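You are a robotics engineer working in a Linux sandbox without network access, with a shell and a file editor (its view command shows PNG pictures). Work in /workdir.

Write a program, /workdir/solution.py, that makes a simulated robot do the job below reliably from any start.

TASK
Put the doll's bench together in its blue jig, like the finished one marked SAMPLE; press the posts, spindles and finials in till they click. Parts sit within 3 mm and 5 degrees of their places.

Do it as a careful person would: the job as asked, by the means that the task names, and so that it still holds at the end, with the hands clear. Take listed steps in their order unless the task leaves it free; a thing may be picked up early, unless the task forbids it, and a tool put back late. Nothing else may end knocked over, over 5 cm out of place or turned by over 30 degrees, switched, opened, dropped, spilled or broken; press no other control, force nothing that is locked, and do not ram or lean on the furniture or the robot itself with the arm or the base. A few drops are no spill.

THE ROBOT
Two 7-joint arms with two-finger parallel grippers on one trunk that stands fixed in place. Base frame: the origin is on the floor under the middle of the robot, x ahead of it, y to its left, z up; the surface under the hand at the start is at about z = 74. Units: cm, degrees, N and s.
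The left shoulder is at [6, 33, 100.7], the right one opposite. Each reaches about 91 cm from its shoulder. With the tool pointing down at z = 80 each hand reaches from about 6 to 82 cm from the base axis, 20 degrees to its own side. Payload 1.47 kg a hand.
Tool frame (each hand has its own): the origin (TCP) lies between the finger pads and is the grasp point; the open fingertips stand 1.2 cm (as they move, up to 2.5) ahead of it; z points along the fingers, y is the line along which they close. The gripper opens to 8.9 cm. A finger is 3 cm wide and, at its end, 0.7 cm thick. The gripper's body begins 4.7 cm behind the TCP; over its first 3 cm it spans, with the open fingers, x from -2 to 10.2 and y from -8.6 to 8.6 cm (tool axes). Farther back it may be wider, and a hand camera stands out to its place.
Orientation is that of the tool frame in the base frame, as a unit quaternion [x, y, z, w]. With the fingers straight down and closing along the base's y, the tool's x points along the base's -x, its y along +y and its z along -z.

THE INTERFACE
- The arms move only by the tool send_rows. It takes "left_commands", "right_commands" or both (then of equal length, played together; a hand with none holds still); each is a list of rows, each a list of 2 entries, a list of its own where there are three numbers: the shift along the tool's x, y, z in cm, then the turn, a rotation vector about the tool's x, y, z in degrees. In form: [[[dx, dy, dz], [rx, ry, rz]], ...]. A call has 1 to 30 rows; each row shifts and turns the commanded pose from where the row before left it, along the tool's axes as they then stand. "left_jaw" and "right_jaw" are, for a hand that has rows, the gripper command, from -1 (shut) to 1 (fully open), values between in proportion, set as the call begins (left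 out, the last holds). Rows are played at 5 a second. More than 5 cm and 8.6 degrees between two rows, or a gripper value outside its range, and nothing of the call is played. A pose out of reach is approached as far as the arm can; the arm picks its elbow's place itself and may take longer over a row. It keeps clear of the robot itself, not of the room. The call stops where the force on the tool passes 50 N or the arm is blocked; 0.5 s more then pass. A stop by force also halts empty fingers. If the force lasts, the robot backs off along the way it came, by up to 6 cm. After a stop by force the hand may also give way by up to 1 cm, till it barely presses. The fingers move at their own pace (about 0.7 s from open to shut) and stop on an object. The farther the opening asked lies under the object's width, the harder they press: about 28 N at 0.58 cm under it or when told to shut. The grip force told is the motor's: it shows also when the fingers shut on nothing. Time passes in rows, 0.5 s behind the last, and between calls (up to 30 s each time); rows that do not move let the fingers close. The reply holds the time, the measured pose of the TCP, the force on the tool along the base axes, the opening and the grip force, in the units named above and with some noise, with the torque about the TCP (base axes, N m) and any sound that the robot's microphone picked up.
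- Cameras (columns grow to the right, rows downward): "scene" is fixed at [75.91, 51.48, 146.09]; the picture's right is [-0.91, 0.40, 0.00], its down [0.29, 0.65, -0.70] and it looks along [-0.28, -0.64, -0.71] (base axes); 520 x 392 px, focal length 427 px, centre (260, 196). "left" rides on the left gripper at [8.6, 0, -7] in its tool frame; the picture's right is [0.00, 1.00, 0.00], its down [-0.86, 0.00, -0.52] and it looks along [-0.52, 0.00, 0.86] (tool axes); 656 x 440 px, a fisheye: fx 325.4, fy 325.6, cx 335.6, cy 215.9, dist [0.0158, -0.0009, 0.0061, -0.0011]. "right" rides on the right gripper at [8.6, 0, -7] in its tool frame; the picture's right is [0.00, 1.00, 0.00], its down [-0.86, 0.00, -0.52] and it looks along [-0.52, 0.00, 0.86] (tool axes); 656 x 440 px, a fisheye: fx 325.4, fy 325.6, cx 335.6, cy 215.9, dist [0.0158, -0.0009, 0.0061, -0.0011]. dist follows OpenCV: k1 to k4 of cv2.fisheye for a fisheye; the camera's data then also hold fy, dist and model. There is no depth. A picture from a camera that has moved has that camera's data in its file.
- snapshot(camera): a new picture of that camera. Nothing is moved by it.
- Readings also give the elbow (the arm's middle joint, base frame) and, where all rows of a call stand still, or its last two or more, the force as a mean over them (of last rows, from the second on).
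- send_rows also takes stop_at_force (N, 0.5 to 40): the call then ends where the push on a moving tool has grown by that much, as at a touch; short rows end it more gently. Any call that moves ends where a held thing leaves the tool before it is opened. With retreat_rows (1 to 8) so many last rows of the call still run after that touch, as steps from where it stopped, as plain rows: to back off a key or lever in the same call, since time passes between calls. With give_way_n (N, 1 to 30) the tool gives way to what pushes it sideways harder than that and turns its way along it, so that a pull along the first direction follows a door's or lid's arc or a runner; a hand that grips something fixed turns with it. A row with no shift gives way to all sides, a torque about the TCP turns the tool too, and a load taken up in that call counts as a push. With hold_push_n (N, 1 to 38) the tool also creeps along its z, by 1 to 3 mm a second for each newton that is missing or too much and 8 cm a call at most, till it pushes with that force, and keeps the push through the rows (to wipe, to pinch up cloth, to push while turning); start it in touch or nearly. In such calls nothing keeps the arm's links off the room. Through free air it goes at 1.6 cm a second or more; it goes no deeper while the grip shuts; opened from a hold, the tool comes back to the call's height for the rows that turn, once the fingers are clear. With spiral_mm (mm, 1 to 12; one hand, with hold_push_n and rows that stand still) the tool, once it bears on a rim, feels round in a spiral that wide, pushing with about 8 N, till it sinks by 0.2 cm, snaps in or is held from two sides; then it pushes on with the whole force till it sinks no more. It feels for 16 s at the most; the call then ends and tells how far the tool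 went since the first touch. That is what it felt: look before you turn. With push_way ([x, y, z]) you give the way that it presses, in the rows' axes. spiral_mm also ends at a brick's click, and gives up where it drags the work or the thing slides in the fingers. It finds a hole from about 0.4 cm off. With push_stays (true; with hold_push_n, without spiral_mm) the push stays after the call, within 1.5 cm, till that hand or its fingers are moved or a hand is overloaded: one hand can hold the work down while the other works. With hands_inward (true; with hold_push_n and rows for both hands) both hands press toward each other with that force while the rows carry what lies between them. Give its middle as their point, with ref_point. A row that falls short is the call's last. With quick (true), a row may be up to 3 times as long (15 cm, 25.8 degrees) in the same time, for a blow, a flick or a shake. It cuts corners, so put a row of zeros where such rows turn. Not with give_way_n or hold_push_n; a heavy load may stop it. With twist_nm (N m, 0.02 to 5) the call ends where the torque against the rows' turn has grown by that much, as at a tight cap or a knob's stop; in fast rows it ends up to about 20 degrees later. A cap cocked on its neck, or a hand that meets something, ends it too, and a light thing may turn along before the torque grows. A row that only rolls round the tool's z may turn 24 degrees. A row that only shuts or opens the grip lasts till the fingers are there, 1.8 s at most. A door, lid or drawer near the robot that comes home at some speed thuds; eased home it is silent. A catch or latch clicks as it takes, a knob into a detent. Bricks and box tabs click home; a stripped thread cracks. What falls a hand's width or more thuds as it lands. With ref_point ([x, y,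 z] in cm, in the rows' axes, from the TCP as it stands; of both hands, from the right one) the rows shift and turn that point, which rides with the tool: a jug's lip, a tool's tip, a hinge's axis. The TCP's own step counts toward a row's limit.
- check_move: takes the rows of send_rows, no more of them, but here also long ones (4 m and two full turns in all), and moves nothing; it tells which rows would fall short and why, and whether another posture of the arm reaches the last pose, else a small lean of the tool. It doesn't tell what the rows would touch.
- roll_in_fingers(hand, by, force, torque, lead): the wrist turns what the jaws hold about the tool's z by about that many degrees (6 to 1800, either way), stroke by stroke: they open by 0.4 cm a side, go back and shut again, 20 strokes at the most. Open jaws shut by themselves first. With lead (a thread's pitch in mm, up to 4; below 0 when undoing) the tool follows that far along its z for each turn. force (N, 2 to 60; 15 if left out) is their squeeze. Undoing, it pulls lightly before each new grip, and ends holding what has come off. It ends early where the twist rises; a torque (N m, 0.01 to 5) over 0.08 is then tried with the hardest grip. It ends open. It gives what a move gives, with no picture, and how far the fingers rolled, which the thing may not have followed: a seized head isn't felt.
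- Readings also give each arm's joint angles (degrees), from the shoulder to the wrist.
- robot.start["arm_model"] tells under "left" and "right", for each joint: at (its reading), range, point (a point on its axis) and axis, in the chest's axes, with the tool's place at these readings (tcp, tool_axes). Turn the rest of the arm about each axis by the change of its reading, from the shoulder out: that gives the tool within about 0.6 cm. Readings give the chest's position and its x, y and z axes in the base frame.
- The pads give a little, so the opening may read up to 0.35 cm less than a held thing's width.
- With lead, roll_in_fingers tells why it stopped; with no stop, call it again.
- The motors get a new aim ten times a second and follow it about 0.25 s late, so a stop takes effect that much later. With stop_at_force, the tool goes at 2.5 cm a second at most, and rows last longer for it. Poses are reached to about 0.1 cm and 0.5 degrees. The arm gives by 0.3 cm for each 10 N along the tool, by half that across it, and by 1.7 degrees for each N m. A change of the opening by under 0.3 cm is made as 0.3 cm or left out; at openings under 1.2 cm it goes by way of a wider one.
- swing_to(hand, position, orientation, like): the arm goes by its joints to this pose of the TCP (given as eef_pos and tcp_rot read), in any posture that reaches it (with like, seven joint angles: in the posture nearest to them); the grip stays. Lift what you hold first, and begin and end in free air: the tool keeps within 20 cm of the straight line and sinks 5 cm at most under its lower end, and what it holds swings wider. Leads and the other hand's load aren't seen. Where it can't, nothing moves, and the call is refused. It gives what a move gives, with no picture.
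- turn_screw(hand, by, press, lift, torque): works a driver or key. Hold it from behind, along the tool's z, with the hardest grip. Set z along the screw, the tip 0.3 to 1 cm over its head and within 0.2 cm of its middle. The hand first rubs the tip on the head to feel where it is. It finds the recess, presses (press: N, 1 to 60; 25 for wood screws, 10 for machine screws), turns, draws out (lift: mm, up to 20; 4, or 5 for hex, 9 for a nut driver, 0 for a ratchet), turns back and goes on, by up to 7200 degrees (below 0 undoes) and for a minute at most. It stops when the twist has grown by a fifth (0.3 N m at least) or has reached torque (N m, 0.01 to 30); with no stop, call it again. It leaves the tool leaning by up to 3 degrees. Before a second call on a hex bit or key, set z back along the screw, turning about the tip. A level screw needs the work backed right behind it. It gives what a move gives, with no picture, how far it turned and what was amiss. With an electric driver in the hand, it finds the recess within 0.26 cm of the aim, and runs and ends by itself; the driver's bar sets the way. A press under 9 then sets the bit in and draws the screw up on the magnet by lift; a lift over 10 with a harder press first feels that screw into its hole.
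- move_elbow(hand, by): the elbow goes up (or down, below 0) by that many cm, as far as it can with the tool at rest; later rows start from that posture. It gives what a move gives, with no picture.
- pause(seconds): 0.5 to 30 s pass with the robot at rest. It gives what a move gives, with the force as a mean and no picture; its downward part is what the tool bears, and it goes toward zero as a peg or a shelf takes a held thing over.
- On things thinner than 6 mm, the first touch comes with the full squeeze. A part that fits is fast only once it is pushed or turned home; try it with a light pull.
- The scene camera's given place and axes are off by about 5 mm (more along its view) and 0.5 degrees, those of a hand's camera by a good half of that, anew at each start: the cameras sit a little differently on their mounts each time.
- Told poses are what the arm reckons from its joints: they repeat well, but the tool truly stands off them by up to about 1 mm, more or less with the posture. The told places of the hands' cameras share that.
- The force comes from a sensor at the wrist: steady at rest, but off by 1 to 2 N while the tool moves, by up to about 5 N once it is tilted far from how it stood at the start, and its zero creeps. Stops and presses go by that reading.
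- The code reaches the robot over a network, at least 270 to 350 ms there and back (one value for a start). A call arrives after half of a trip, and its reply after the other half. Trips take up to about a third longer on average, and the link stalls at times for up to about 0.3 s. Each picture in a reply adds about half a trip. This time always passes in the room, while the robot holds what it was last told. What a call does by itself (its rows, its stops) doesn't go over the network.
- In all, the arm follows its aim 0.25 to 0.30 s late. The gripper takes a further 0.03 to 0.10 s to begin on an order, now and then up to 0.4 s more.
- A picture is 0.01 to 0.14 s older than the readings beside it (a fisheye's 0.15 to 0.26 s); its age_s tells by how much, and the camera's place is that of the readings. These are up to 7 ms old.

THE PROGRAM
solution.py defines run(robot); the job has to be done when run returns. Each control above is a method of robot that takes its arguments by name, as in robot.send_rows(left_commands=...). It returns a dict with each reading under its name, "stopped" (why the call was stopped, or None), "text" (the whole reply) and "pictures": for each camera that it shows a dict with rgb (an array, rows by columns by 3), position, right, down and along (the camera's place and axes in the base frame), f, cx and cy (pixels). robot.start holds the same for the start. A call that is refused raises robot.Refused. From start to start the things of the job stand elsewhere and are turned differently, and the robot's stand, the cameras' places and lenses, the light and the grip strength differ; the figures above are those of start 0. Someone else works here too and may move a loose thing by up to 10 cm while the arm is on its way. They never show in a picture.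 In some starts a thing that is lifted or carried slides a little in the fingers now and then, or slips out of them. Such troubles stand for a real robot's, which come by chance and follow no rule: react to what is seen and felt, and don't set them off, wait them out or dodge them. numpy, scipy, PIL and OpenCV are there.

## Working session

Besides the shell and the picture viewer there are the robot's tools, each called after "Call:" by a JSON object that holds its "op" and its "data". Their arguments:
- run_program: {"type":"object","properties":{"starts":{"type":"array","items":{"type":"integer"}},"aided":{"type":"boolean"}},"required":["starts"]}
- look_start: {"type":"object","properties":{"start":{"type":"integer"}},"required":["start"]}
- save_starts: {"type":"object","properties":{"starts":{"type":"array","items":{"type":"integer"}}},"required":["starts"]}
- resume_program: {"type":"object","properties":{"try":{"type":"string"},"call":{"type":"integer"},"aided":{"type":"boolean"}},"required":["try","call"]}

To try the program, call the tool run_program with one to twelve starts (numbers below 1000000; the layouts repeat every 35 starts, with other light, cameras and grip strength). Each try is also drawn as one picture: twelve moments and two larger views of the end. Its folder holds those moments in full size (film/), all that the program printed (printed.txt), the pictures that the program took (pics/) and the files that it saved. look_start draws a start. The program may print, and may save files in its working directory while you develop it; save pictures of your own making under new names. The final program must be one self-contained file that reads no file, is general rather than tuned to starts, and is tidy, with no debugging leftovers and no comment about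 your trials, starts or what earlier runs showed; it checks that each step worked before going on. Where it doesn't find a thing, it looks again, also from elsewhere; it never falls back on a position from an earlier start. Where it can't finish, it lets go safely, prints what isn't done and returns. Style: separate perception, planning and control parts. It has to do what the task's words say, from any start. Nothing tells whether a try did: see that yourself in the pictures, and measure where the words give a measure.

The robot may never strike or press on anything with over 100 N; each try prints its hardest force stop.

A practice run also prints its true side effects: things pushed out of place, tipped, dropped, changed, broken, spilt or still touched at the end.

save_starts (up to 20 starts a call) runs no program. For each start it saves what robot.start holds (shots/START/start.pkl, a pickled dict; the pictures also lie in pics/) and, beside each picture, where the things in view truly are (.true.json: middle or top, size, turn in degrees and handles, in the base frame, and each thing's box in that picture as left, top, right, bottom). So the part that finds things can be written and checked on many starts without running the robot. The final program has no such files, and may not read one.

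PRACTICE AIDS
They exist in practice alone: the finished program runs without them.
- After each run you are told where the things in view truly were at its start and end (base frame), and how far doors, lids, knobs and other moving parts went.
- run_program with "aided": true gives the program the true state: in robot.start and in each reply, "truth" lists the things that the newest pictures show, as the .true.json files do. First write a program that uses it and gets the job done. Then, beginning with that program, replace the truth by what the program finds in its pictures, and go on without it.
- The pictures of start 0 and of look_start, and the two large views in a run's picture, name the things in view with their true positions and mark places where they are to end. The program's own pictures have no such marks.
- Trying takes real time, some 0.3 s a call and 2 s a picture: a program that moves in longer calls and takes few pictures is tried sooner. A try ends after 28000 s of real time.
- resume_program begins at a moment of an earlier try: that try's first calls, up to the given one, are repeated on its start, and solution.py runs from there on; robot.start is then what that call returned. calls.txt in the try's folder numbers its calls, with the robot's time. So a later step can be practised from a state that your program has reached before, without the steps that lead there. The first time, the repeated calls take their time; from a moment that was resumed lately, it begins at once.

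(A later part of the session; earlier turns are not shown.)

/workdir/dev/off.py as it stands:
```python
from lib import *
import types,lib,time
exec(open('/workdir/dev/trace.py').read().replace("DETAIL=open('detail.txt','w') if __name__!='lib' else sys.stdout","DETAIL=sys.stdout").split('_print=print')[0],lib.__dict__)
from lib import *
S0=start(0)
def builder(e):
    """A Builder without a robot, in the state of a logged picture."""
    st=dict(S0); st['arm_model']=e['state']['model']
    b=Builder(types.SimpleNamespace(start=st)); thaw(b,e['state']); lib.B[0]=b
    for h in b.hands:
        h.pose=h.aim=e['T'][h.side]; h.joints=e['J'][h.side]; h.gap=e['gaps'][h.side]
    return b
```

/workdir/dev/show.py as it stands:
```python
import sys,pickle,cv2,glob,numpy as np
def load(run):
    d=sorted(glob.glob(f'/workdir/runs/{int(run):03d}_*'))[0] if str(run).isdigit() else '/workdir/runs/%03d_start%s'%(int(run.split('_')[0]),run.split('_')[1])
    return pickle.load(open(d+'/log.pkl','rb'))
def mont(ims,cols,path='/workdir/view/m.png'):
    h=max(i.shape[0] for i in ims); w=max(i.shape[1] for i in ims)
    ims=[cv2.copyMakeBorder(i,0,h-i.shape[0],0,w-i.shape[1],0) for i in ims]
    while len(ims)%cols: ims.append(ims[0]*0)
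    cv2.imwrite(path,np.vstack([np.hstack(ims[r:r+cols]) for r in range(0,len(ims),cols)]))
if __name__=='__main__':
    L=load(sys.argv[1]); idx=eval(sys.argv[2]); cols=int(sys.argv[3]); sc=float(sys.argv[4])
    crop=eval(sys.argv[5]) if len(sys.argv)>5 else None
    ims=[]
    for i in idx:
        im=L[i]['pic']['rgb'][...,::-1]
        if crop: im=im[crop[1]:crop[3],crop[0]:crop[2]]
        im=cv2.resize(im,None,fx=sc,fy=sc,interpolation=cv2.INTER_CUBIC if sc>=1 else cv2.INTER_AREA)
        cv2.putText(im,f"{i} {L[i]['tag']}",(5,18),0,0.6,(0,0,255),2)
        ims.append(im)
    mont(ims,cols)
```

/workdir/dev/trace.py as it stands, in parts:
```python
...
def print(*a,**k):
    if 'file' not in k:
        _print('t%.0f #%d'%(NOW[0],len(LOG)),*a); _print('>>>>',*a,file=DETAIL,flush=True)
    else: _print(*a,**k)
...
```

Call:
{"op": "run_program", "data": {"starts": [43,45,46,47,50,51,52,56,57,62,64,68]}}

```text
start 43: the simulator could not run this start; take another

start 45: the simulator could not run this start; take another

start 46: the program ran to its end; ended at 1958 s after 728 calls; force stops 0; side effects: settle finial0 on the floor; picture: runs/024_start46/film.png
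truly, at the start (base frame, cm): blue leg jig middle [60.0, -1.2, 76.7], turned -53.0 degrees; doll bench leg middle [55.0, 34.2, 79.4], turned -90.0 degrees; doll bench leg middle [55.0, 29.8, 79.4], turned -90.0 degrees; doll bench leg middle [55.0, 25.4, 79.4], turned -90.0 degrees; doll bench leg middle [55.0, 21.0, 79.4], turned -90.0 degrees; doll bench seat middle [45.7, 26.2, 75.6], turned -71.0 degrees; crest rail middle [74.5, -15.8, 76.3], turned -91.0 degrees; pale back spindle middle [68.0, -15.5, 79.6], turned -90.0 degrees; pale back spindle middle [68.0, -19.9, 79.6], turned -90.0 degrees; pale back spindle middle [68.0, -24.3, 79.6], turned -90.0 degrees; pale back spindle middle [68.0, -28.7, 79.6], turned -90.0 degrees; pale back spindle middle [68.0, -33.1, 79.6], turned -90.0 degrees; thick back post middle [68.0, 31.0, 79.6], turned -90.0 degrees; thick back post middle [68.0, 25.0, 79.6], turned -90.0 degrees; acorn finial middle [78.8, -19.4, 75.7], turned 63.0 degrees; acorn finial middle [57.2, -22.6, 75.7], turned -75.0 degrees
truly, at the end (base frame, cm): blue leg jig middle [60.0, -1.2, 76.7], turned -53.0 degrees; doll bench leg middle [56.7, 6.2, 79.8], turned -83.0 degrees; doll bench leg middle [53.8, 4.1, 79.8], turned -39.0 degrees; doll bench leg middle [63.4, -8.8, 79.8], turned 142.0 degrees; doll bench leg middle [66.3, -6.6, 79.8], turned 157.0 degrees; doll bench seat middle [60.0, -1.3, 84.0], turned -53.0 degrees; crest rail middle [61.5, -0.1, 93.1], turned 127.0 degrees; pale back spindle middle [61.6, -0.1, 88.2], turned -84.0 degrees; pale back spindle middle [63.5, -2.8, 88.2], turned 142.0 degrees; pale back spindle middle [65.5, -5.4, 88.2], turned 141.0 degrees; pale back spindle middle [57.6, 5.2, 88.2], turned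 -98.0 degrees; pale back spindle middle [59.6, 2.5, 88.2], turned -82.0 degrees; thick back post middle [55.6, 7.9, 88.2], turned -100.0 degrees; thick back post middle [67.5, -8.1, 88.2], turned -53.0 degrees; acorn finial middle [112.8, -87.5, 0.8], turned -80.0 degrees; acorn finial middle [57.2, -22.6, 75.7], turned -75.0 degrees
t1314 #135 Setback: the finial can't be made out in the fingers
t1336 #135 Setback: the left hand was stopped: stopped in row 5 (right hand): the held thing left the tool; the commanded pose is now the measured one
t1368 #141 Setback: the finial slipped out of the fingers
t1463 #155 Setback: the finial is no longer where it was seen
t1647 #181 Setback: no finial was found within reach
t1737 #195 Setback: the finial is no longer where it was seen
t1828 #209 Setback: the finial is no longer where it was seen
t1956 #233 Setback: no finial was found within reach
t1956 #233 Not done: finial not in place, finial not in place
t1956 #233 real 4105 cpu 385 from 07:53

start 47: the program ran to its end; ended at 2106 s after 805 calls; force stops 0; side effects: none; picture: runs/024_start47/film.png
truly, at the start (base frame, cm): blue leg jig middle [67.5, -8.0, 76.7], turned -90.0 degrees; doll bench leg middle [60.0, 24.2, 79.4], turned -90.0 degrees; doll bench leg middle [60.0, 19.8, 79.4], turned -90.0 degrees; doll bench leg middle [60.0, 15.4, 79.4], turned -90.0 degrees; doll bench leg middle [60.0, 11.0, 79.4], turned -90.0 degrees; doll bench seat middle [47.7, -16.6, 75.5], turned 9.0 degrees; crest rail middle [88.4, -7.9, 75.3], turned -98.0 degrees; pale back spindle middle [73.0, -25.5, 79.6], turned -90.0 degrees; pale back spindle middle [73.0, -29.9, 79.6], turned -90.0 degrees; pale back spindle middle [73.0, -34.3,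 79.6], turned -90.0 degrees; pale back spindle middle [73.0, -38.7, 79.6], turned -90.0 degrees; pale back spindle middle [73.0, -43.1, 79.6], turned -90.0 degrees; thick back post middle [73.0, 21.0, 79.6], turned -90.0 degrees; thick back post middle [73.0, 15.0, 79.6], turned -90.0 degrees; acorn finial middle [66.1, -22.7, 75.7], turned 80.0 degrees; acorn finial middle [56.9, -34.8, 75.7], turned -84.0 degrees
truly, at the end (base frame, cm): blue leg jig middle [67.5, -8.0, 76.7], turned -90.0 degrees; doll bench leg middle [65.7, 0.0, 79.8], turned -120.0 degrees; doll bench leg middle [69.3, 0.0, 79.8], turned -180.0 degrees; doll bench leg middle [65.7, -16.0, 79.8], turned -105.0 degrees; doll bench leg middle [69.3, -16.0, 79.8], turned -90.0 degrees; doll bench seat middle [67.5, -8.0, 84.0], turned -90.0 degrees; crest rail middle [92.6, -10.4, 75.3], turned -95.0 degrees; pale back spindle middle [69.4, -14.6, 88.2], turned 135.0 degrees; pale back spindle middle [69.4, -4.7, 88.2], turned -105.0 degrees; pale back spindle middle [69.4, -1.4, 88.2], turned -105.0 degrees; pale back spindle middle [69.4, -8.0, 88.2], turned 47.0 degrees; pale back spindle middle [69.4, -11.3, 88.2], turned -60.0 degrees; thick back post middle [69.4, 2.0, 88.2], turned -121.0 degrees; thick back post middle [69.4, -18.0, 88.2], turned -90.0 degrees; acorn finial middle [66.1, -22.7, 75.7], turned 80.0 degrees; acorn finial middle [56.9, -34.8, 75.7], turned -84.0 degrees
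t241 #25 Setback: the crest rail slipped out of the fingers
t634 #80 Setback: the seat is no longer where it was seen
t1456 #162 Setback: no crest rail was found within reach
t1575 #186 Setback: no crest rail was found within reach
t1698 #210 Setback: no crest rail was found within reach
t1830 #234 Setback: no crest rail was found within reach
t1962 #258 Setback: no crest rail was found within reach
t2102 #282 Setback: no crest rail was found within reach
t2102 #282 Not done: crest rail not in place, finial not in place, finial not in place
t2102 #282 real 4037 cpu 383 from 07:52

start 50: the simulator could not run this start; take another

start 51: the simulator could not run this start; take another

start 52: the program ran to its end; ended at 1816 s after 722 calls; force stops 0; side effects: none; picture: runs/024_start52/film.png
truly, at the start (base frame, cm): blue leg jig middle [72.5, 4.7, 76.7], turned -74.0 degrees; doll bench leg middle [60.0, 39.2, 79.4], turned -90.0 degrees; doll bench leg middle [60.0, 34.8, 79.4], turned -90.0 degrees; doll bench leg middle [60.0, 30.4, 79.4], turned -90.0 degrees; doll bench leg middle [60.0, 26.0, 79.4], turned -90.0 degrees; doll bench seat middle [50.6, 16.2, 75.5], turned 103.0 degrees; crest rail middle [66.1, 35.2, 76.3], turned -91.0 degrees; pale back spindle middle [73.0, -10.5, 79.6], turned -90.0 degrees; pale back spindle middle [73.0, -14.9, 79.6], turned -90.0 degrees; pale back spindle middle [73.0, -19.3, 79.6], turned -90.0 degrees; pale back spindle middle [73.0, -23.7, 79.6], turned -90.0 degrees; pale back spindle middle [73.0, -28.1, 79.6], turned -90.0 degrees; thick back post middle [73.0, 36.0, 79.6], turned -90.0 degrees; thick back post middle [73.0, 30.0, 79.6], turned -90.0 degrees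; acorn finial middle [65.5, -31.5, 75.7], turned 113.0 degrees; acorn finial middle [66.5, -22.2, 75.7], turned 104.0 degrees
truly, at the end (base frame, cm): blue leg jig middle [72.5, 4.7, 76.7], turned -74.0 degrees; doll bench leg middle [72.1, 12.8, 79.8], turned -44.0 degrees; doll bench leg middle [68.6, 11.9, 79.8], turned 106.0 degrees; doll bench leg middle [76.5, -2.5, 79.8], turned 166.0 degrees; doll bench seat middle [72.5, 4.6, 84.0], turned -74.0 degrees; crest rail middle [66.1, 35.2, 76.3], turned -91.0 degrees; pale back spindle middle [76.2, -1.2, 88.2], turned -148.0 degrees; pale back spindle middle [72.5, 11.5, 88.2], turned -134.0 degrees; pale back spindle middle [75.3, 2.0, 88.2], turned -119.0 degrees; pale back spindle middle [46.5, 43.2, 74.6], turned 58.0 degrees; pale back spindle middle [74.3, 5.2, 88.2], turned -96.0 degrees; thick back post middle [71.6, 14.8, 88.2], turned -89.0 degrees; thick back post middle [77.1, -4.5, 88.2], turned -88.0 degrees; acorn finial middle [65.5, -31.5, 75.7], turned 113.0 degrees; acorn finial middle [66.5, -22.2, 75.7], turned 104.0 degrees
t716 #75 Setback: the spindle can't be made out in the fingers
t1154 #119 Setback: the spindle is no longer where it was seen
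t1260 #134 Setback: the spindle slipped out of the fingers
t1436 #156 Setback: the spindle would not go into its place
t1450 #156 Setback: the spindle slipped out of the fingers
t1562 #180 Setback: no spindle was found within reach
t1698 #204 Setback: no spindle was found within reach
t1813 #228 Setback: no spindle was found within reach
t1813 #228 Not done: spindle not in place, crest rail not in place, finial not in place, finial not in place
t1813 #228 real 3802 cpu 294 from 07:53

start 56: the simulator could not run this start; take another

start 57: the program ran to its end; ended at 1726 s after 658 calls; force stops 0; side effects: none; picture: runs/024_start57/film.png
truly, at the start (base frame, cm): blue leg jig middle [69.3, 11.2, 76.7], turned 90.0 degrees; doll bench leg middle [60.0, 39.2, 79.4], turned -90.0 degrees; doll bench leg middle [60.0, 34.8, 79.4], turned -90.0 degrees; doll bench leg middle [60.0, 30.4, 79.4], turned -90.0 degrees; doll bench leg middle [60.0, 26.0, 79.4], turned -90.0 degrees; doll bench seat middle [48.8, 3.9, 75.5], turned 134.0 degrees; crest rail middle [79.1, -3.0, 76.3], turned -78.0 degrees; pale back spindle middle [73.0, -10.5, 79.6], turned -90.0 degrees; pale back spindle middle [73.0, -14.9, 79.6], turned -90.0 degrees; pale back spindle middle [73.0, -19.3, 79.6], turned -90.0 degrees; pale back spindle middle [73.0, -23.7, 79.6], turned -90.0 degrees; pale back spindle middle [73.0, -28.1, 79.6], turned -90.0 degrees; thick back post middle [73.0, 36.0, 79.6], turned -90.0 degrees; thick back post middle [73.0, 30.0, 79.6], turned -90.0 degrees; acorn finial middle [75.2, -32.3, 75.7], turned 0.0 degrees; acorn finial middle [85.1, -7.8, 75.7], turned 173.0 degrees
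truly, at the end (base frame, cm): blue leg jig middle [69.3, 11.2, 76.7], turned 90.0 degrees; doll bench leg middle [71.1, 3.2, 79.8], turned 75.0 degrees; doll bench leg middle [71.2, 19.2, 79.8], turned -45.0 degrees; doll bench seat middle [69.3, 11.2, 84.0], turned -90.0 degrees; crest rail middle [79.1, -3.0, 76.3], turned -78.0 degrees; pale back spindle middle [71.3, 17.8, 88.2], turned -30.0 degrees; pale back spindle middle [78.8, -14.4, 75.6], turned 79.0 degrees; pale back spindle middle [76.0, -16.8, 76.1], turned -4.0 degrees; pale back spindle middle [71.2, 4.6, 88.2], turned 45.0 degrees; pale back spindle middle [71.3, 14.5, 88.2], turned -105.0 degrees; thick back post middle [71.2, 1.2, 88.2], turned 0.0 degrees; thick back post middle [71.3, 21.2, 88.2], turned -75.0 degrees; acorn finial middle [75.2, -32.1, 75.8], turned 90.0 degrees; acorn finial middle [85.1, -7.6, 75.7], turned 83.0 degrees
t1027 #103 Setback: the spindle slipped out of the fingers
t1135 #117 Setback: the spindle is no longer where it was seen
t1194 #129 Setback: no spindle was found within reach
t1321 #153 Setback: no spindle was found within reach
t1390 #165 Setback: no spindle was found within reach
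t1527 #189 Setback: no spindle was found within reach
t1600 #201 Setback: no spindle was found within reach
t1725 #225 Setback: no spindle was found within reach
t1725 #225 Not done: spindle not in place, spindle not in place, crest rail not in place, finial not in place, finial not in place
t1725 #225 real 3667 cpu 338 from 07:52

start 62: the simulator could not run this start; take another

start 64: the program ran to its end; ended at 1674 s after 616 calls; force stops 0; side effects: none; picture: runs/024_start64/film.png
truly, at the start (base frame, cm): blue leg jig middle [62.5, 2.0, 76.7], turned -90.0 degrees; doll bench leg middle [55.0, 34.2, 79.4], turned -90.0 degrees; doll bench leg middle [55.0, 29.8, 79.4], turned -90.0 degrees; doll bench leg middle [55.0, 25.4, 79.4], turned -90.0 degrees; doll bench leg middle [55.0, 21.0, 79.4], turned -90.0 degrees; doll bench seat middle [52.6, -6.2, 75.8], turned -89.0 degrees; crest rail middle [76.1, 14.1, 76.3], turned -80.0 degrees; pale back spindle middle [68.0, -15.5, 79.6], turned -90.0 degrees; pale back spindle middle [68.0, -19.9, 79.6], turned -90.0 degrees; pale back spindle middle [68.0, -24.3, 79.6], turned -90.0 degrees; pale back spindle middle [68.0, -28.7, 79.6], turned -90.0 degrees; pale back spindle middle [68.0, -33.1, 79.6], turned -90.0 degrees; thick back post middle [68.0, 31.0, 79.6], turned -90.0 degrees; thick back post middle [68.0, 25.0, 79.6], turned -90.0 degrees; acorn finial middle [42.9, 8.9, 74.7], turned -174.0 degrees; acorn finial middle [74.5, -21.6, 75.7], turned 60.0 degrees
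truly, at the end (base frame, cm): blue leg jig middle [62.5, 2.0, 76.7], turned -90.0 degrees; doll bench leg middle [64.3, 10.0, 79.8], turned -75.0 degrees; doll bench leg middle [60.7, 10.0, 79.8], turned -60.0 degrees; doll bench leg middle [60.7, -6.0, 79.8], turned 165.0 degrees; doll bench leg middle [64.3, -6.0, 79.8], turned 165.0 degrees; doll bench seat middle [62.5, 1.9, 84.0], turned -90.0 degrees; crest rail middle [64.4, 1.9, 93.1], turned -90.0 degrees; pale back spindle middle [64.5, 1.9, 88.2], turned -106.0 degrees; pale back spindle middle [64.5, -4.7, 88.2], turned 106.0 degrees; pale back spindle middle [64.5, 8.5, 88.2], turned -135.0 degrees; pale back spindle middle [64.5, 5.2, 88.2], turned -135.0 degrees; pale back spindle middle [64.5, -1.4, 88.2], turned 119.0 degrees; thick back post middle [64.5, 11.9, 88.2], turned -90.0 degrees; thick back post middle [64.4, -8.1, 88.2], turned -165.0 degrees; acorn finial middle [64.4, 11.9, 95.1], turned -176.0 degrees; acorn finial middle [64.5, -8.1, 95.1], turned 136.0 degrees
t1285 #128 Setback: the left hand fell short of its aim
t1441 #148 Setback: no finial was found within reach
t1674 #171 The bench is put together.
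t1674 #171 real 3624 cpu 201 from 07:52

start 68: the program ran to its end; ended at 1583 s after 583 calls; force stops 0; side effects: none; picture: runs/024_start68/film.png
truly, at the start (base frame, cm): blue leg jig middle [62.5, 12.0, 76.7], turned -90.0 degrees; doll bench leg middle [55.0, 44.2, 79.4], turned -90.0 degrees; doll bench leg middle [55.0, 39.8, 79.4], turned -90.0 degrees; doll bench leg middle [55.0, 35.4, 79.4], turned -90.0 degrees; doll bench leg middle [55.0, 31.0, 79.4], turned -90.0 degrees; doll bench seat middle [43.3, 11.7, 75.5], turned -173.0 degrees; crest rail middle [72.6, -7.8, 76.3], turned 86.0 degrees; pale back spindle middle [68.0, -5.5, 79.6], turned -90.0 degrees; pale back spindle middle [68.0, -9.9, 79.6], turned -90.0 degrees; pale back spindle middle [68.0, -14.3, 79.6], turned -90.0 degrees; pale back spindle middle [68.0, -18.7, 79.6], turned -90.0 degrees; pale back spindle middle [68.0, -23.1, 79.6], turned -90.0 degrees; thick back post middle [68.0, 41.0, 79.6], turned -90.0 degrees; thick back post middle [68.0, 35.0, 79.6], turned -90.0 degrees; acorn finial middle [44.3, -6.2, 74.7], turned -174.0 degrees; acorn finial middle [53.7, -5.0, 75.7], turned 177.0 degrees
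truly, at the end (base frame, cm): blue leg jig middle [62.5, 12.0, 76.7], turned -90.0 degrees; doll bench leg middle [64.3, 20.0, 79.8], turned -75.0 degrees; doll bench leg middle [64.3, 4.0, 79.8], turned 150.0 degrees; doll bench seat middle [62.5, 12.0, 84.0], turned -90.0 degrees; crest rail middle [64.5, 12.0, 93.1], turned 90.0 degrees; pale back spindle middle [64.4, 18.6, 88.2], turned -45.0 degrees; pale back spindle middle [64.4, 15.3, 88.2], turned -30.0 degrees; pale back spindle middle [64.4, 5.4, 88.2], turned -105.0 degrees; pale back spindle middle [64.4, 8.7, 88.2], turned -134.0 degrees; pale back spindle middle [64.4, 12.0, 88.2], turned -135.0 degrees; thick back post middle [64.4, 2.0, 88.2], turned -151.0 degrees; thick back post middle [64.4, 22.0, 88.2], turned -105.0 degrees; acorn finial middle [64.5, 22.0, 95.1], turned 60.0 degrees; acorn finial middle [64.5, 2.0, 95.1], turned -177.0 degrees
t1582 #146 The bench is put together.
t1582 #146 real 3613 cpu 200 from 07:52
```

```bash
cd /workdir; ls runs | grep 024; cat runs/024_start43/printed.txt 2>/dev/null | head -5; awk '/STEP 39 /,/slipped/' runs/024_start46/detail.txt | grep -v picture | cut -c1-200 | tail -60
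```

```text
024_start43
024_start45
024_start46
024_start47
024_start50
024_start51
024_start52
024_start56
024_start57
024_start62
024_start64
024_start68
STEP 39 t1244.6
PICK t1245 ('finial', 'right', array([ 78.8, -19.4,  75.7]), 'cost 4.6 lean 8', 14)
      l t1254.0 n26 p[ 56.2   55.02 100.9 ] e[0.2  0.03 0.2 ] a[ 0.2 -0.1  0.1] F[ 0.3 -0.1  0.6] g8.87   
      r t1258.0 n1 p[60.83  0.71 98.61] e[ 0.11  0.03 -0.02] a[ 0.1 -0.  -0.2] F[ 2.   0.1 -0.7] g8.87 [1.0]  
      r t1263.6 n22 p[ 75.78 -21.13  81.78] e[ 0.06  0.02 -0.13] a[0.2 0.1 0.1] F[0.9 0.6 0.1] g8.87   
      r t1270.4 n24 p[ 78.55 -19.94  82.71] e[ 0.13  0.05 -0.09] a[ 0.1  0.2 -0.1] F[ 0.4  2.  -0.1] g8.87   
  refit study moved [ 0.04 -0.04  0.05] turn 3.1 sup 0.88 n145
PICK t1270 ('finial', 'right', array([ 78.8, -19.4,  75.7]), 'cost 4.4 lean 11', 14)
      r t1273.3 n1 p[ 78.55 -19.94  82.71] e[ 0.13  0.05 -0.09] a[0.1 0.2 0. ] F[ 0.4  1.7 -0.2] g2.76 [-0.38426966292134834]  
      r t1280.0 n27 p[ 78.26 -20.3   81.24] e[ 0.04  0.05 -0.09] a[-0.1  0.2 -0.1] F[1.  0.8 0.1] g2.76   
  refit recheck moved [-0.01  0.02  0.  ] turn 0.4 sup 0.87 n86
      r t1282.3 n2 p[ 78.26 -20.3   80.76] e[ 0.04  0.04 -0.07] a[-0.1  0.1 -0.1] F[0.6 0.9 0.1] g2.76   
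      r t1286.1 n12 p[ 78.32 -20.32  77.71] e[0.1  0.02 0.28] a[-0.2  0.3 -0.1] F[0.4 0.8 1.1] g2.76 [3.5] row 12 (right hand): F; row's line, as far along as the tool got 
      r t1287.5 n1 p[ 78.34 -20.21  77.75] e[ 0.02  0.11 -0.04] a[0. 0. 0.] F[0.8 0.6 0.4] g2.76   
      r t1289.0 n1 p[ 78.37 -20.24  77.81] e[0.05 0.08 0.02] a[ 0.1 -0.1  0. ] F[0.8 0.8 0.3] g1.49 [-1.0]  
      r t1290.9 n4 p[ 78.36 -20.27  81.29] e[0.04 0.05 0.  ] a[ 0.1 -0.1  0. ] F[1.1 0.9 0.3] g1.49   
STEP 40 t1290.9
      r t1298.2 n30 p[ 68.82 -11.54  98.96] e[ 0.14  0.05 -0.03] a[-0.   0.2  0.1] F[0.2 3.4 0.1] g1.49   
      r t1300.4 n5 p[ 67.35 -10.14  98.97] e[ 0.16  0.11 -0.02] a[-0.1  0.1  0.2] F[ 0.2  4.  -0.3] g1.49   
      l t1306.3 n19 p[56.58 -8.07 95.37] e[0.19 0.02 0.03] a[ 0.1 -0.1  0.1] F[ 0.4 -0.2  0.1] g8.87   
  watch True lean 78 ray [ 17.   0. -10.]
  measure views 2 base 0.82 n953 [60.02 -1.21 76.66] yaw -53.2 tilt 0.1 part 0.60 n104 rel [-0.23  0.41  3.13] yaw 135.0 tilt 1.1 rival 1 ['0.63', '0.60']
  miss [[-0.19, -0.42, -2.03]]
      r t1310.9 n7 p[ 67.3  -10.53  96.88] e[ 0.14  0.08 -0.01] a[0.  0.1 0.1] F[ 0.1  4.2 -0.1] g1.49   
      r t1313.6 n8 p[ 67.14 -10.6   96.84] e[ 0.12  0.09 -0.05] a[0.  0.1 0.1] F[-0.1  4.  -0.1] g1.49   
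  measure views 2 base 0.80 n1039 [60.03 -1.16 76.7 ] yaw -53.1 tilt 0.2 part 0.47 n62 rel [ 0.29 -0.34  0.82] yaw 135.1 tilt 0.8 rival 1 ['0.45', '0.47']
>>>> Setback: the finial can't be made out in the fingers
      l t1318.6 n7 p[56.57 -8.03 98.87] e[-0.01  0.04  0.  ] a[0. 0. 0.] F[0.5 0.  0.2] g8.87 [12]  
      r t1321.3 n7 p[ 67.16 -10.57 100.32] e[ 0.02  0.03 -0.02] a[-0.1 -0.1 -0.1] F[ 0.3  4.3 -0.2] g1.49 [12]  
      r t1328.3 n29 p[ 55.93 -54.91 100.7 ] e[-0.05  0.1   0.  ] a[-0.3  0.1 -0.1] F[1.3 0.7 0.2] g1.49   
      l t1333.0 n17 p[ 55.84  55.   100.53] e[-0.16  0.01 -0.17] a[-0.4  0.5  0.1] F[ 0.3 -0.4  0.4] g8.87   
      l t1335.6 n6 p[42.08 47.92 97.32] e[1.34 0.69 0.21] a[1.  2.  0.1] F[ 0.4 -0.3  0.5] g8.87  row 5 (right hand): the held thing left the tool; the commanded pose is now the measured one thud, thu
>>>> Setback: the left hand was stopped: stopped in row 5 (right hand): the held thing left the tool; the commanded pose is now the measured one
      l t1338.1 n7 p[ 42.12  47.92 100.83] e[0.04 0.   0.01] a[ 0.1 -0.   0. ] F[ 0.2 -0.3  0.3] g8.87 [12]  
      l t1340.5 n5 p[ 56.06  54.92 100.67] e[ 0.06 -0.07 -0.03] a[-0.1 -0.2  0.1] F[ 0.2 -0.4  0.5] g8.87   
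      l t1343.9 n9 p[42.64 49.01 97.1 ] e[ 0.07 -0.06 -0.01] a[ 0.2 -0.1 -0.1] F[ 0.  -0.4  0.1] g8.87   
      l t1347.3 n6 p[42.58 31.01 97.08] e[ 0.01 -0.06 -0.03] a[ 0.3 -0.  -0.1] F[0.3 0.  0.5] g8.87   
      l t1350.7 n6 p[42.57 13.97 97.07] e[ 0.   -0.1  -0.04] a[ 0.2 -0.1 -0.1] F[ 0.6 -0.2  0.5] g8.87   
      l t1354.4 n8 p[68.63 13.9  97.03] e[ 0.06 -0.17 -0.08] a[ 0.2  0.  -0.1] F[ 0.4 -0.1  0.2] g8.87   
      l t1357.6 n6 p[68.65 31.06 97.11] e[ 0.08 -0.01  0.  ] a[ 0.2 -0.1  0. ] F[ 0.4 -0.2  0.5] g8.87   
      l t1360.9 n6 p[68.62 49.04 97.16] e[ 0.05 -0.03  0.05] a[ 0.2 -0.1  0. ] F[ 0.4 -0.1  0.4] g8.87   
      l t1364.8 n9 p[ 56.12  54.96 100.7 ] e[ 0.12 -0.03  0.  ] a[-0.1 -0.2  0.1] F[ 0.  -0.3  0.4] g8.87   
      r t1367.5 n7 p[ 40.74 -41.76 102.1 ] e[ 0.    0.02 -0.01] a[ 0.2 -0.1  0. ] F[ 1.3  1.4 -0.7] g0.00   
>>>> Setback: the finial slipped out of the fingers
```

```bash
cd /workdir && for s in 47 57; do echo "== $s"; grep -B22 -m1 'slipped' runs/024_start$s/detail.txt | grep -v picture | cut -c1-220; done
```

```text
== 47
      r t187.5 n18 p[ 56.11 -54.96 100.74] e[0.11 0.04 0.03] a[ 0.3 -0.1  0.3] F[ 0.   0.  -0.1] g8.88   
SURVEY jig [67.56 -7.98 76.72] yaw -90.1 tilt 0.2 mat [69.5 -7.7] [83.1 32.1] racks [([73.0, -34.0], [20.1, 2.7]), ([60.0, 18.0], [15.9, 2.7]), ([73.0, 18.0], [8.4, 2.7]), ([60.0, -33.0], [8.1, 2.4])]
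    seat [ 47.8 -16.6  75.4] 0.91 | cres [88.5 -7.9 75.4] 0.95 | leg [60.1 19.7 79.4] 0.83 | leg [60.  15.3 79.4] 0.80 | leg [60.1 24.1 79.4] 0.78 | leg [60.1 10.9 79.5] 0.77 | post [73.  14.9 79.6] 0.95 | post [73.  20.
STEP 0 t187.5
PICK t188 ('crest rail', 'right', array([88.5, -7.9, 75.4]), 'cost 6.9 lean 42', None)
      r t212.5 n15 p[81.47 -9.49 83.01] e[-0.07  0.26  0.11] a[ 0.  -0.1  0.5] F[-1.   1.2  1.1] g8.88   
      r t219.6 n25 p[ 83.09 -13.01  88.39] e[-0.03  0.24  0.08] a[ 0.1 -0.1  0.2] F[-0.8  0.9  0.7] g8.88   
  refit study moved [-0.03  0.01 -0.14] turn 0.4 sup 0.93 n329
PICK t220 ('crest rail', 'right', array([88.5, -7.9, 75.3]), 'cost 7.0 lean 42', None)
      r t222.8 n1 p[ 83.09 -13.03  88.42] e[-0.03  0.22  0.11] a[ 0.1 -0.1  0.2] F[-0.8  0.9  0.9] g2.79 [-0.3820224719101124]  
      r t226.1 n11 p[ 86.51 -11.15  81.9 ] e[-0.04  0.21  0.16] a[ 0.3 -0.   0.3] F[-1.3  1.   0.7] g2.79   
  refit recheck moved [0.03 0.01 0.02] turn 0.2 sup 0.81 n102
      r t228.6 n2 p[ 86.52 -11.1   81.44] e[-0.05  0.24  0.18] a[0.3 0.1 0.5] F[-0.5  1.4  1.3] g2.79   
      r t231.7 n10 p[ 86.53 -11.14  78.49] e[-0.04  0.2   0.23] a[ 0.3 -0.   0.5] F[-1.2  1.2  1. ] g2.79 [3.5]  
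      r t233.5 n1 p[ 86.59 -11.08  78.78] e[0.02 0.26 0.52] a[ 0.3 -0.2  0.5] F[-0.4  0.8  4.2] g1.72 [-1.0]  
      r t235.4 n4 p[ 86.51 -11.13  81.92] e[-0.06  0.21  0.16] a[0.3 0.1 0.4] F[-1.   1.4  0.3] g1.68   
STEP 1 t235.4
      r t240.8 n30 p[ 85.35 -10.89  92.16] e[ 39.26 -11.24   0.35] a[  10.6   -6.7 -127.1] F[-0.9  1.1  1.3] g0.00  row 4 (right hand): the held thing left the tool; the commanded pose is now the measured one 
>>>> Setback: the crest rail slipped out of the fingers
== 57
  push [-0.2  0.   3.3] [-0.    0.01 -0.03] False
      l t1002.1 n4 p[70.99  4.8  95.17] e[0.08 0.07 0.81] a[-0.1 -0.4  0.3] F[-0.1 -0.2  8.1] g0.00   
  push [-0.1 -0.2  8.1] [ 0.08 -0.06 -0.08] False
      l t1004.1 n4 p[71.05  4.81 95.16] e[0.2  0.04 1.25] a[-0.2 -0.6  0.3] F[-0.3  0.  12.1] g0.00   
  push [-0.3  0.  12.1] [ 0.15 -0.05 -0.08] False
      l t1006.0 n4 p[71.02  4.87 95.14] e[0.27 0.07 1.68] a[-0.4 -1.1  0.3] F[-0.3 -0.1 15.8] g0.00   
  push [-0.3 -0.1 15.8] [ 0.13  0.   -0.1 ] False
      l t1007.9 n4 p[70.98  4.83 95.05] e[0.32 0.03 2.04] a[-0.5 -1.3  0.3] F[ 0.1  0.2 19. ] g0.00   snap
  push [ 0.1  0.2 19. ] [ 0.1  -0.05 -0.19] True
      l t1010.3 n6 p[70.91  4.86 97.2 ] e[ 0.01  0.13 -0.05] a[0.1 0.2 0.3] F[-0.2 -0.2 -1. ] g0.00   
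STEP 29 t1010.3
PICK t1010 ('spindle', 'left', array([ 73. , -15. ,  79.6]), 'cost 2.7 lean 40', 10)
      l t1012.3 n1 p[70.9   4.86 97.24] e[-0.    0.13 -0.01] a[0.1 0.2 0.3] F[-0.1 -0.2 -1. ] g2.00 [-0.5499806276636963]  
      l t1015.8 n11 p[ 72.16 -14.32  87.33] e[ 0.02  0.17 -0.09] a[0.4 0.3 0.2] F[ 0.2 -0.1 -1.6] g2.00   
  refit recheck moved [0.03 0.04 0.  ] turn 0.2 sup 0.96 n54
      l t1018.3 n2 p[ 72.17 -14.31  86.9 ] e[-0.    0.14 -0.03] a[0.4 0.3 0.2] F[ 0.  -0.4 -1.5] g2.00   
      l t1021.5 n10 p[ 72.17 -14.34  83.89] e[-0.    0.11 -0.04] a[0.4 0.3 0.2] F[ 0.1 -0.1 -1.5] g2.00 [3.5]  
      l t1023.0 n1 p[ 72.17 -14.33  83.91] e[-0.    0.12 -0.02] a[0.4 0.3 0.2] F[ 0.1 -0.3 -1.4] g0.88 [-1.0]  
      l t1025.0 n4 p[ 72.15 -14.33  87.32] e[-0.02  0.12 -0.11] a[0.4 0.3 0.2] F[-0.1 -0.2 -1.6] g0.88   
STEP 30 t1025.0
      l t1027.0 n16 p[ 72.29 -14.26 100.17] e[  1.49 -22.92   4.62] a[ 0.5  0.4 30.4] F[-0.1  0.  -1.5] g0.00  row 4 (left hand): the held thing left the tool; the commanded pose is now the measured one 
>>>> Setback: the spindle slipped out of the fingers
```

```bash
cd /workdir && grep -v '^      ' runs/024_start52/detail.txt | awk '/STEP 20 /,/t1562/' | cut -c1-200 | grep -v push | head -100
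```

```text
STEP 20 t675.8
PICK t676 ('spindle', 'left', array([ 72.9, -10.5,  79.6]), 'cost 2.5 lean 40', 11)
  refit recheck moved [0.06 0.01 0.  ] turn 0.1 sup 0.90 n52
STEP 21 t696.3
  watch True lean 40 ray [ 6. 23. -6.]
  measure views 2 base 0.90 n473 [72.49  4.62 76.73] yaw -73.8 tilt 0.1 part 0.64 n140 rel [0.07 0.01 3.11] yaw -150.4 tilt 0.7 rival 0 ['0.64', '0.65']
  miss [[-0.03, 0.06, -1.76]]
  measure views 2 base 0.91 n456 [72.54  4.66 76.81] yaw -73.9 tilt 0.0 part 0.50 n143 rel [ 0.05 -0.02  1.21] yaw -150.8 tilt 0.1 rival 1 ['0.53', '0.50']
>>>> Setback: the spindle can't be made out in the fingers
SURVEY jig [72.44  4.66 76.69] yaw -73.9 tilt 0.3 mat [69.2  7.3] [83.1 32.1] racks [([73.0, -19.0], [19.5, 2.7]), ([60.0, 33.0], [15.9, 3.0]), ([73.0, 33.0], [8.1, 2.4]), ([60.0, -18.0], [7.8, 2.1])]
    cres [66.1 35.2 76.2] 0.98 | spin [ 72.9 -28.1  79.6] 0.93 | spin [ 72.9 -14.9  79.6] 0.90 | spin [ 72.9 -23.7  79.6] 0.89 | spin [ 72.9 -19.3  79.6] 0.86 | fini [ 65.5 -31.5  75.7] 0.91 | fini [ 
STEP 22 t780.1
  watch True lean 40 ray [23. -6. -6.]
  measure views 2 base 0.93 n560 [72.48  4.64 76.78] yaw -73.9 tilt 0.2 part 0.67 n132 rel [-0.06  0.01  3.08] yaw -180.0 tilt 0.5 rival 1 ['0.68', '0.67']
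  miss [[0.0, -0.07, -1.73]]
  measure views 2 base 0.94 n542 [72.5   4.66 76.76] yaw -73.9 tilt 0.1 part 0.66 n135 rel [-0.04 -0.08  1.2 ] yaw -180.0 tilt 0.3 rival 1 ['0.62', '0.66']
  miss [[0.09, -0.02, 0.15]]
  measure views 2 base 0.94 n556 [72.49  4.62 76.78] yaw -73.8 tilt 0.1 part 0.66 n139 rel [-0.02 -0.06  1.44] yaw 180.0 tilt 0.9 rival 0 ['0.66', '0.67']
  miss [[0.06, -0.0, -0.09]]
  lower 3 N depth 1.00 [-0.5  0.3  0.7] False
  judge views 2 base 0.92 n552 [72.52  4.61 76.77] yaw -73.8 tilt 0.1 part 0.69 n172 rel [ 0.02 -0.01  0.15] yaw -0.0 tilt 0.3 rival 0 ['0.69', '0.64']
STEP 23 t831.8
PRESS t832 right cost 4.2 lean 20 False
STEP 24 t860.0
PICK t860 ('spindle', 'left', array([ 72.9, -14.9,  79.6]), 'cost 2.8 lean 40', 7)
  refit recheck moved [ 0.05 -0.    0.  ] turn 0.3 sup 1.00 n52
STEP 25 t881.2
  watch True lean 40 ray [24. -6. -6.]
  measure views 2 base 0.85 n837 [72.53  4.62 76.73] yaw -73.7 tilt 0.2 part 0.68 n136 rel [ 0.02 -0.1   3.08] yaw 179.9 tilt 0.4 rival 0 ['0.68', '0.66']
  miss [[0.09, 0.04, -1.73]]
  measure views 2 base 0.89 n796 [72.51  4.64 76.77] yaw -73.7 tilt 0.2 part 0.81 n134 rel [-0.03  0.02  1.41] yaw 180.0 tilt 0.3 rival 0 ['0.81', '0.79']
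  miss [[-0.01, -0.04, -0.06]]
  lower 3 N depth 0.97 [-0.5  0.4  0.5] False
  judge views 2 base 0.86 n860 [72.51  4.63 76.71] yaw -73.8 tilt 0.2 part 0.61 n172 rel [-0.02  0.01  0.16] yaw 0.1 tilt 0.2 rival 0 ['0.61', '0.51']
STEP 26 t909.6
PRESS t910 left cost 1.4 lean 10 False
STEP 27 t936.0
PICK t936 ('spindle', 'left', array([ 72.9, -19.3,  79.6]), 'cost 3.3 lean 40', 10)
  refit recheck moved [ 0.05 -0.06  0.  ] turn 0.1 sup 0.96 n52
STEP 28 t950.8
  watch True lean 40 ray [23. -6. -7.]
  measure views 2 base 0.86 n869 [72.5   4.65 76.75] yaw -73.8 tilt 0.1 part 0.70 n135 rel [0.03 0.   2.97] yaw 179.9 tilt 0.4 rival 0 ['0.70', '0.70']
  miss [[-0.02, 0.02, -1.62]]
  measure views 2 base 0.87 n864 [72.51  4.62 76.77] yaw -73.8 tilt 0.1 part 0.83 n128 rel [-0.04 -0.05  1.41] yaw 179.8 tilt 0.3 rival 0 ['0.83', '0.79']
  miss [[0.05, -0.03, -0.06]]
  lower 3 N depth 0.92 [-0.2  0.1  0.6] False
  judge views 2 base 0.87 n861 [72.51  4.64 76.77] yaw -73.8 tilt 0.1 part 0.74 n174 rel [ 0.   -0.01  0.08] yaw -0.0 tilt 0.1 rival 0 ['0.74', '0.60']
STEP 29 t986.3
PRESS t986 left cost 3.8 lean 20 False
STEP 30 t1019.1
PICK t1019 ('spindle', 'right', array([ 72.9, -28.1,  79.6]), 'cost 3.6 lean 55', 9)
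  refit recheck moved [ 0.03 -0.05  0.  ] turn 0.1 sup 0.98 n46
STEP 31 t1038.0
  watch True lean 55 ray [ 11. -19. -12.]
  measure views 2 base 0.84 n768 [72.49  4.61 76.72] yaw -73.8 tilt 0.1 part 0.71 n133 rel [-0.06  0.01  3.11] yaw -119.6 tilt 0.5 rival 0 ['0.71', '0.69']
  miss [[0.01, -0.07, -1.76]]
  measure views 2 base 0.82 n696 [72.52  4.6  76.71] yaw -73.8 tilt 0.1 part 0.81 n135 rel [-0.01 -0.01  1.31] yaw -119.8 tilt 0.4 rival 1 ['0.79', '0.81']
  miss [[0.01, -0.01, 0.04]]
  lower 3 N depth 0.78 [ 0.  -1.1  3.5] False
  judge views 2 base 0.82 n744 [72.47  4.6  76.76] yaw -73.8 tilt 0.1 part 0.86 n188 rel [0.02 0.03 0.09] yaw -0.0 tilt 0.1 rival 0 ['0.86', '0.83']
STEP 32 t1066.0
PRESS t1066 left cost 3.3 lean 20 False
STEP 33 t1096.5
PICK t1096 ('spindle', 'right', array([ 72.9, -23.7,  79.6]), 'cost 0.8 lean 25', None)
  refit recheck moved [ 0.08 -0.09  0.01] turn 0.2 sup 0.84 n128
STEP 34 t1115.1
PUT [ 72.98 -23.79  75.14] yaw -0.0 tilt 0.2 0.0
STEP 35 t1126.6
PICK t1127 ('spindle', 'right', array([ 73. , -23.8,  79.6]), 'cost 0.8 lean 25', None)
  refit recheck moved [-0.05  0.02 -0.01] turn 0.0 sup 0.81 n128
STEP 36 t1139.4
PUT [ 72.93 -23.78  75.13] yaw -0.0 tilt 0.2 0.0
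STEP 37 t1149.8
PICK t1150 ('spindle', 'right', array([ 72.9, -23.8,  79.6]), 'cost 0.8 lean 25', None)
  refit recheck moved [0.06 0.03 0.  ] turn 0.1 sup 0.03 n128
>>>> Setback: the spindle is no longer where it was seen
SURVEY jig [72.49  4.66 76.66] yaw -73.9 tilt 0.2 mat [69.2  7.3] [83.1 32.1] racks [([60.0, 33.0], [16.2, 3.3]), ([73.0, -19.0], [19.8, 2.4]), ([73.0, 33.0], [8.1, 2.4]), ([60.0, -18.0], [7.8, 2.1])]
    cres [66.1 35.2 76.3] 0.97 | spin [ 77.5 -23.8  76. ] 0.60 | fini [ 65.5 -31.5  75.7] 0.89 | fini [ 66.4 -22.2  75.7] 0.86
STEP 38 t1210.0
PICK t1210 ('spindle', 'right', array([ 77.5, -23.8,  76. ]), 'cost 2.1 lean 14', None)
  refit study moved [-0.01 -0.03 -0.06] turn 8.4 sup 0.96 n293
PICK t1233 ('spindle', 'right', array([ 77.5, -23.8,  76. ]), 'cost 2.4 lean 21', None)
  refit recheck moved [-0.01 -0.01  0.01] turn 0.2 sup 0.92 n150
STEP 39 t1250.5
>>>> Setback: the spindle slipped out of the fingers
SURVEY jig [72.51  4.67 76.75] yaw -73.9 tilt 0.2 mat [69.2  7.3] [83.1 32.1] racks [([60.0, 33.0], [16.2, 3.3]), ([73.0, -19.0], [2.4, 19.8]), ([73.0, 33.0], [8.4, 2.4]), ([60.0, -18.0], [7.8, 2.1])]
    cres [66.1 35.2 76.3] 0.99 | spin [54.3 -1.6 75.7] 0.71 | fini [ 65.5 -31.5  75.7] 0.97 | fini [ 66.4 -22.2  75.6] 0.87
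STEP 40 t1314.5
PICK t1314 ('spindle', 'left', array([54.3, -1.6, 75.7]), 'cost 3.1 lean 12', 8)
  refit study moved [ 0.11  0.04 -0.11] turn 2.6 sup 0.80 n314
PICK t1343 ('spindle', 'left', array([54.4, -1.6, 75.6]), 'cost 3.7 lean 30', 8)
  refit recheck moved [ 0.03  0.03 -0.  ] turn 0.1 sup 0.76 n148
STEP 41 t1359.9
  watch False lean 60 ray [ 10.  59. -22.]
  measure views 1 base 0.84 n840 [72.53  4.63 76.69] yaw -73.8 tilt 0.1 part 0.61 n133 rel [0.11 0.18 3.01] yaw 89.6 tilt 0.8 rival 0 ['0.61', '0.62']
  miss [[-0.22, 0.06, -1.66]]
  measure views 1 base 0.80 n860 [72.55  4.65 76.69] yaw -73.8 tilt 0.0 part 0.59 n136 rel [-0.06 -0.27  1.27] yaw 89.8 tilt 0.7 rival 0 ['0.59', '0.54']
  miss [[0.28, 0.02, 0.08]]
  measure views 1 base 0.79 n864 [72.52  4.64 76.71] yaw -73.8 tilt 0.1 part 0.62 n134 rel [0.03 0.42 1.3 ] yaw 89.7 tilt 3.0 rival 1 ['0.59', '0.62']
  miss [[-0.42, -0.09, 0.05]]
```

```bash
cd /workdir && grep -v '^      ' runs/024_start57/detail.txt | awk '/slipped/,0' | cut -c1-260 | head -24; cd dev; python3 - <<'EOF'
from off import *
L=load('24_57'); print([(i,e['tag'][:3],e['cam'][0]) for i,e in enumerate(L)][100:132])
EOF
python3 show.py 24_57 "[112,113,115,116]" 2 0.9
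```

```text
>>>> Setback: the spindle slipped out of the fingers
SURVEY jig [69.37 11.2  76.71] yaw -90.1 tilt 0.0 mat [69.4  7.3] [83.23 32.24] racks [([60.0, 33.0], [16.2, 3.3]), ([73.0, -19.0], [18.9, 2.4]), ([73.0, 33.0], [7.8, 2.1]), ([60.0, -18.0], [7.5, 2.1])]
    cres [79.1 -3.1 76.3] 0.93 | spin [ 73.  -19.4  79.6] 0.86 | spin [ 78.6 -16.1  75.7] 0.66 | fini [ 75.1 -32.4  75.8] 0.93 | fini [85.4 -8.  75.4] 0.74
STEP 31 t1085.3
PICK t1085 ('spindle', 'right', array([ 73. , -19.4,  79.6]), 'cost 3.1 lean 40', 10)
  refit recheck moved [-0.01  0.1  -0.02] turn 0.1 sup 0.94 n124
STEP 32 t1114.9
PUT [ 72.97 -19.31  75.16] yaw -0.0 tilt 0.0 0.0
STEP 33 t1130.7
PICK t1131 ('spindle', 'right', array([ 73. , -19.3,  79.6]), 'cost 3.1 lean 40', 10)
  refit recheck moved [ 0.23 -0.08  0.03] turn 0.2 sup 0.08 n126
>>>> Setback: the spindle is no longer where it was seen
SURVEY jig [69.34 11.18 76.74] yaw -90.1 tilt 0.1 mat [69.2  7.3] [83.1 32.1] racks [([60.0, 33.0], [3.0, 16.2]), ([74.0, -19.0], [2.7, 19.2]), ([73.0, 33.0], [8.1, 2.4]), ([60.0, -18.0], [7.5, 2.1])]
    cres [79.1 -3.1 76.3] 0.90 | spin [ 78.8 -14.5  75.7] 0.87 | spin [ 76.  -16.8  75.7] 0.59 | fini [ 75.2 -32.2  75.7] 0.93 | fini [85.4 -7.7 75.3] 0.83
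STEP 34 t1194.5
>>>> Setback: no spindle was found within reach
SURVEY jig [69.37 11.18 76.75] yaw -90.1 tilt 0.0 mat [69.2  7.3] [83.1 32.1] racks [([75.0, -19.0], [19.2, 4.5]), ([60.0, 33.0], [16.2, 3.3]), ([73.0, 33.0], [7.8, 2.4]), ([60.0, -18.0], [7.5, 2.1]), ([76.0, 5.0], [3.6, 1.8])]
    cres [79.1 -3.1 76.3] 0.84 | spin [ 78.8 -14.4  75.6] 0.84 | fini [ 75.2 -32.2  75.7] 0.93 | fini [85.2 -7.7 75.8] 0.82
SURVEY jig [69.37 11.17 76.77] yaw -90.1 tilt 0.1 mat [69.2  7.3] [83.1 32.1] racks [([60.0, 33.0], [16.2, 3.0]), ([74.0, -19.0], [18.9, 2.7]), ([73.0, 33.0], [7.8, 2.1]), ([60.0, -18.0], [7.5, 2.1])]
    cres [79.1 -3.1 76.2] 0.86 | spin [ 78.8 -14.5  75.6] 0.89 | spin [ 76.1 -16.7  75.7] 0.48 | fini [ 75.2 -32.2  75.7] 0.94 | fini [85.2 -7.7 75.7] 0.86
STEP 35 t1320.6
>>>> Setback: no spindle was found within reach
SURVEY jig [69.35 11.18 76.74] yaw -90.1 tilt 0.1 mat [69.2  7.3] [83.1 32.1] racks [([60.0, 33.0], [16.2, 3.3]), ([74.0, -19.0], [2.7, 19.2]), ([73.0, 33.0], [8.1, 2.4]), ([60.0, -18.0], [7.8, 2.1])]
    cres [79.2 -3.1 76.3] 0.86 | spin [ 78.8 -14.5  75.6] 0.84 | spin [ 75.9 -16.7  75.5] 0.58 | fini [ 75.2 -32.2  75.8] 0.94 | fini [85.3 -7.7 75.3] 0.76
[(100, 'jud', 'r'), (101, 'jud', 'l'), (102, 'rec', 'l'), (103, 'sur', 'l'), (104, 'sur', 'l'), (105, 'sur', 'l'), (106, 'sur', 'l'), (107, 'sur', 'l'), (108, 'sur', 'l'), (109, 'sur', 'r'), (110, 'sur', 'r'), (111, 'sur', 'r'), (112, 'sur', 'r'), (113, 'sur', 'r'), (114, 'sur', 'r'), (115, 'rec', 'r'), (116, 'rec', 'r'), (117, 'sur', 'l'), (118, 'sur', 'l'), (119, 'sur', 'l'), (120, 'sur', 'l'), (121, 'sur', 'l'), (122, 'sur', 'l'), (123, 'sur', 'r'), (124, 'sur', 'r'), (125, 'sur', 'r'), (126, 'sur', 'r'), (127, 'sur', 'r'), (128, 'sur', 'r'), (129, 'sur', 'l'), (130, 'sur', 'l'), (131, 'sur', 'l')]
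```

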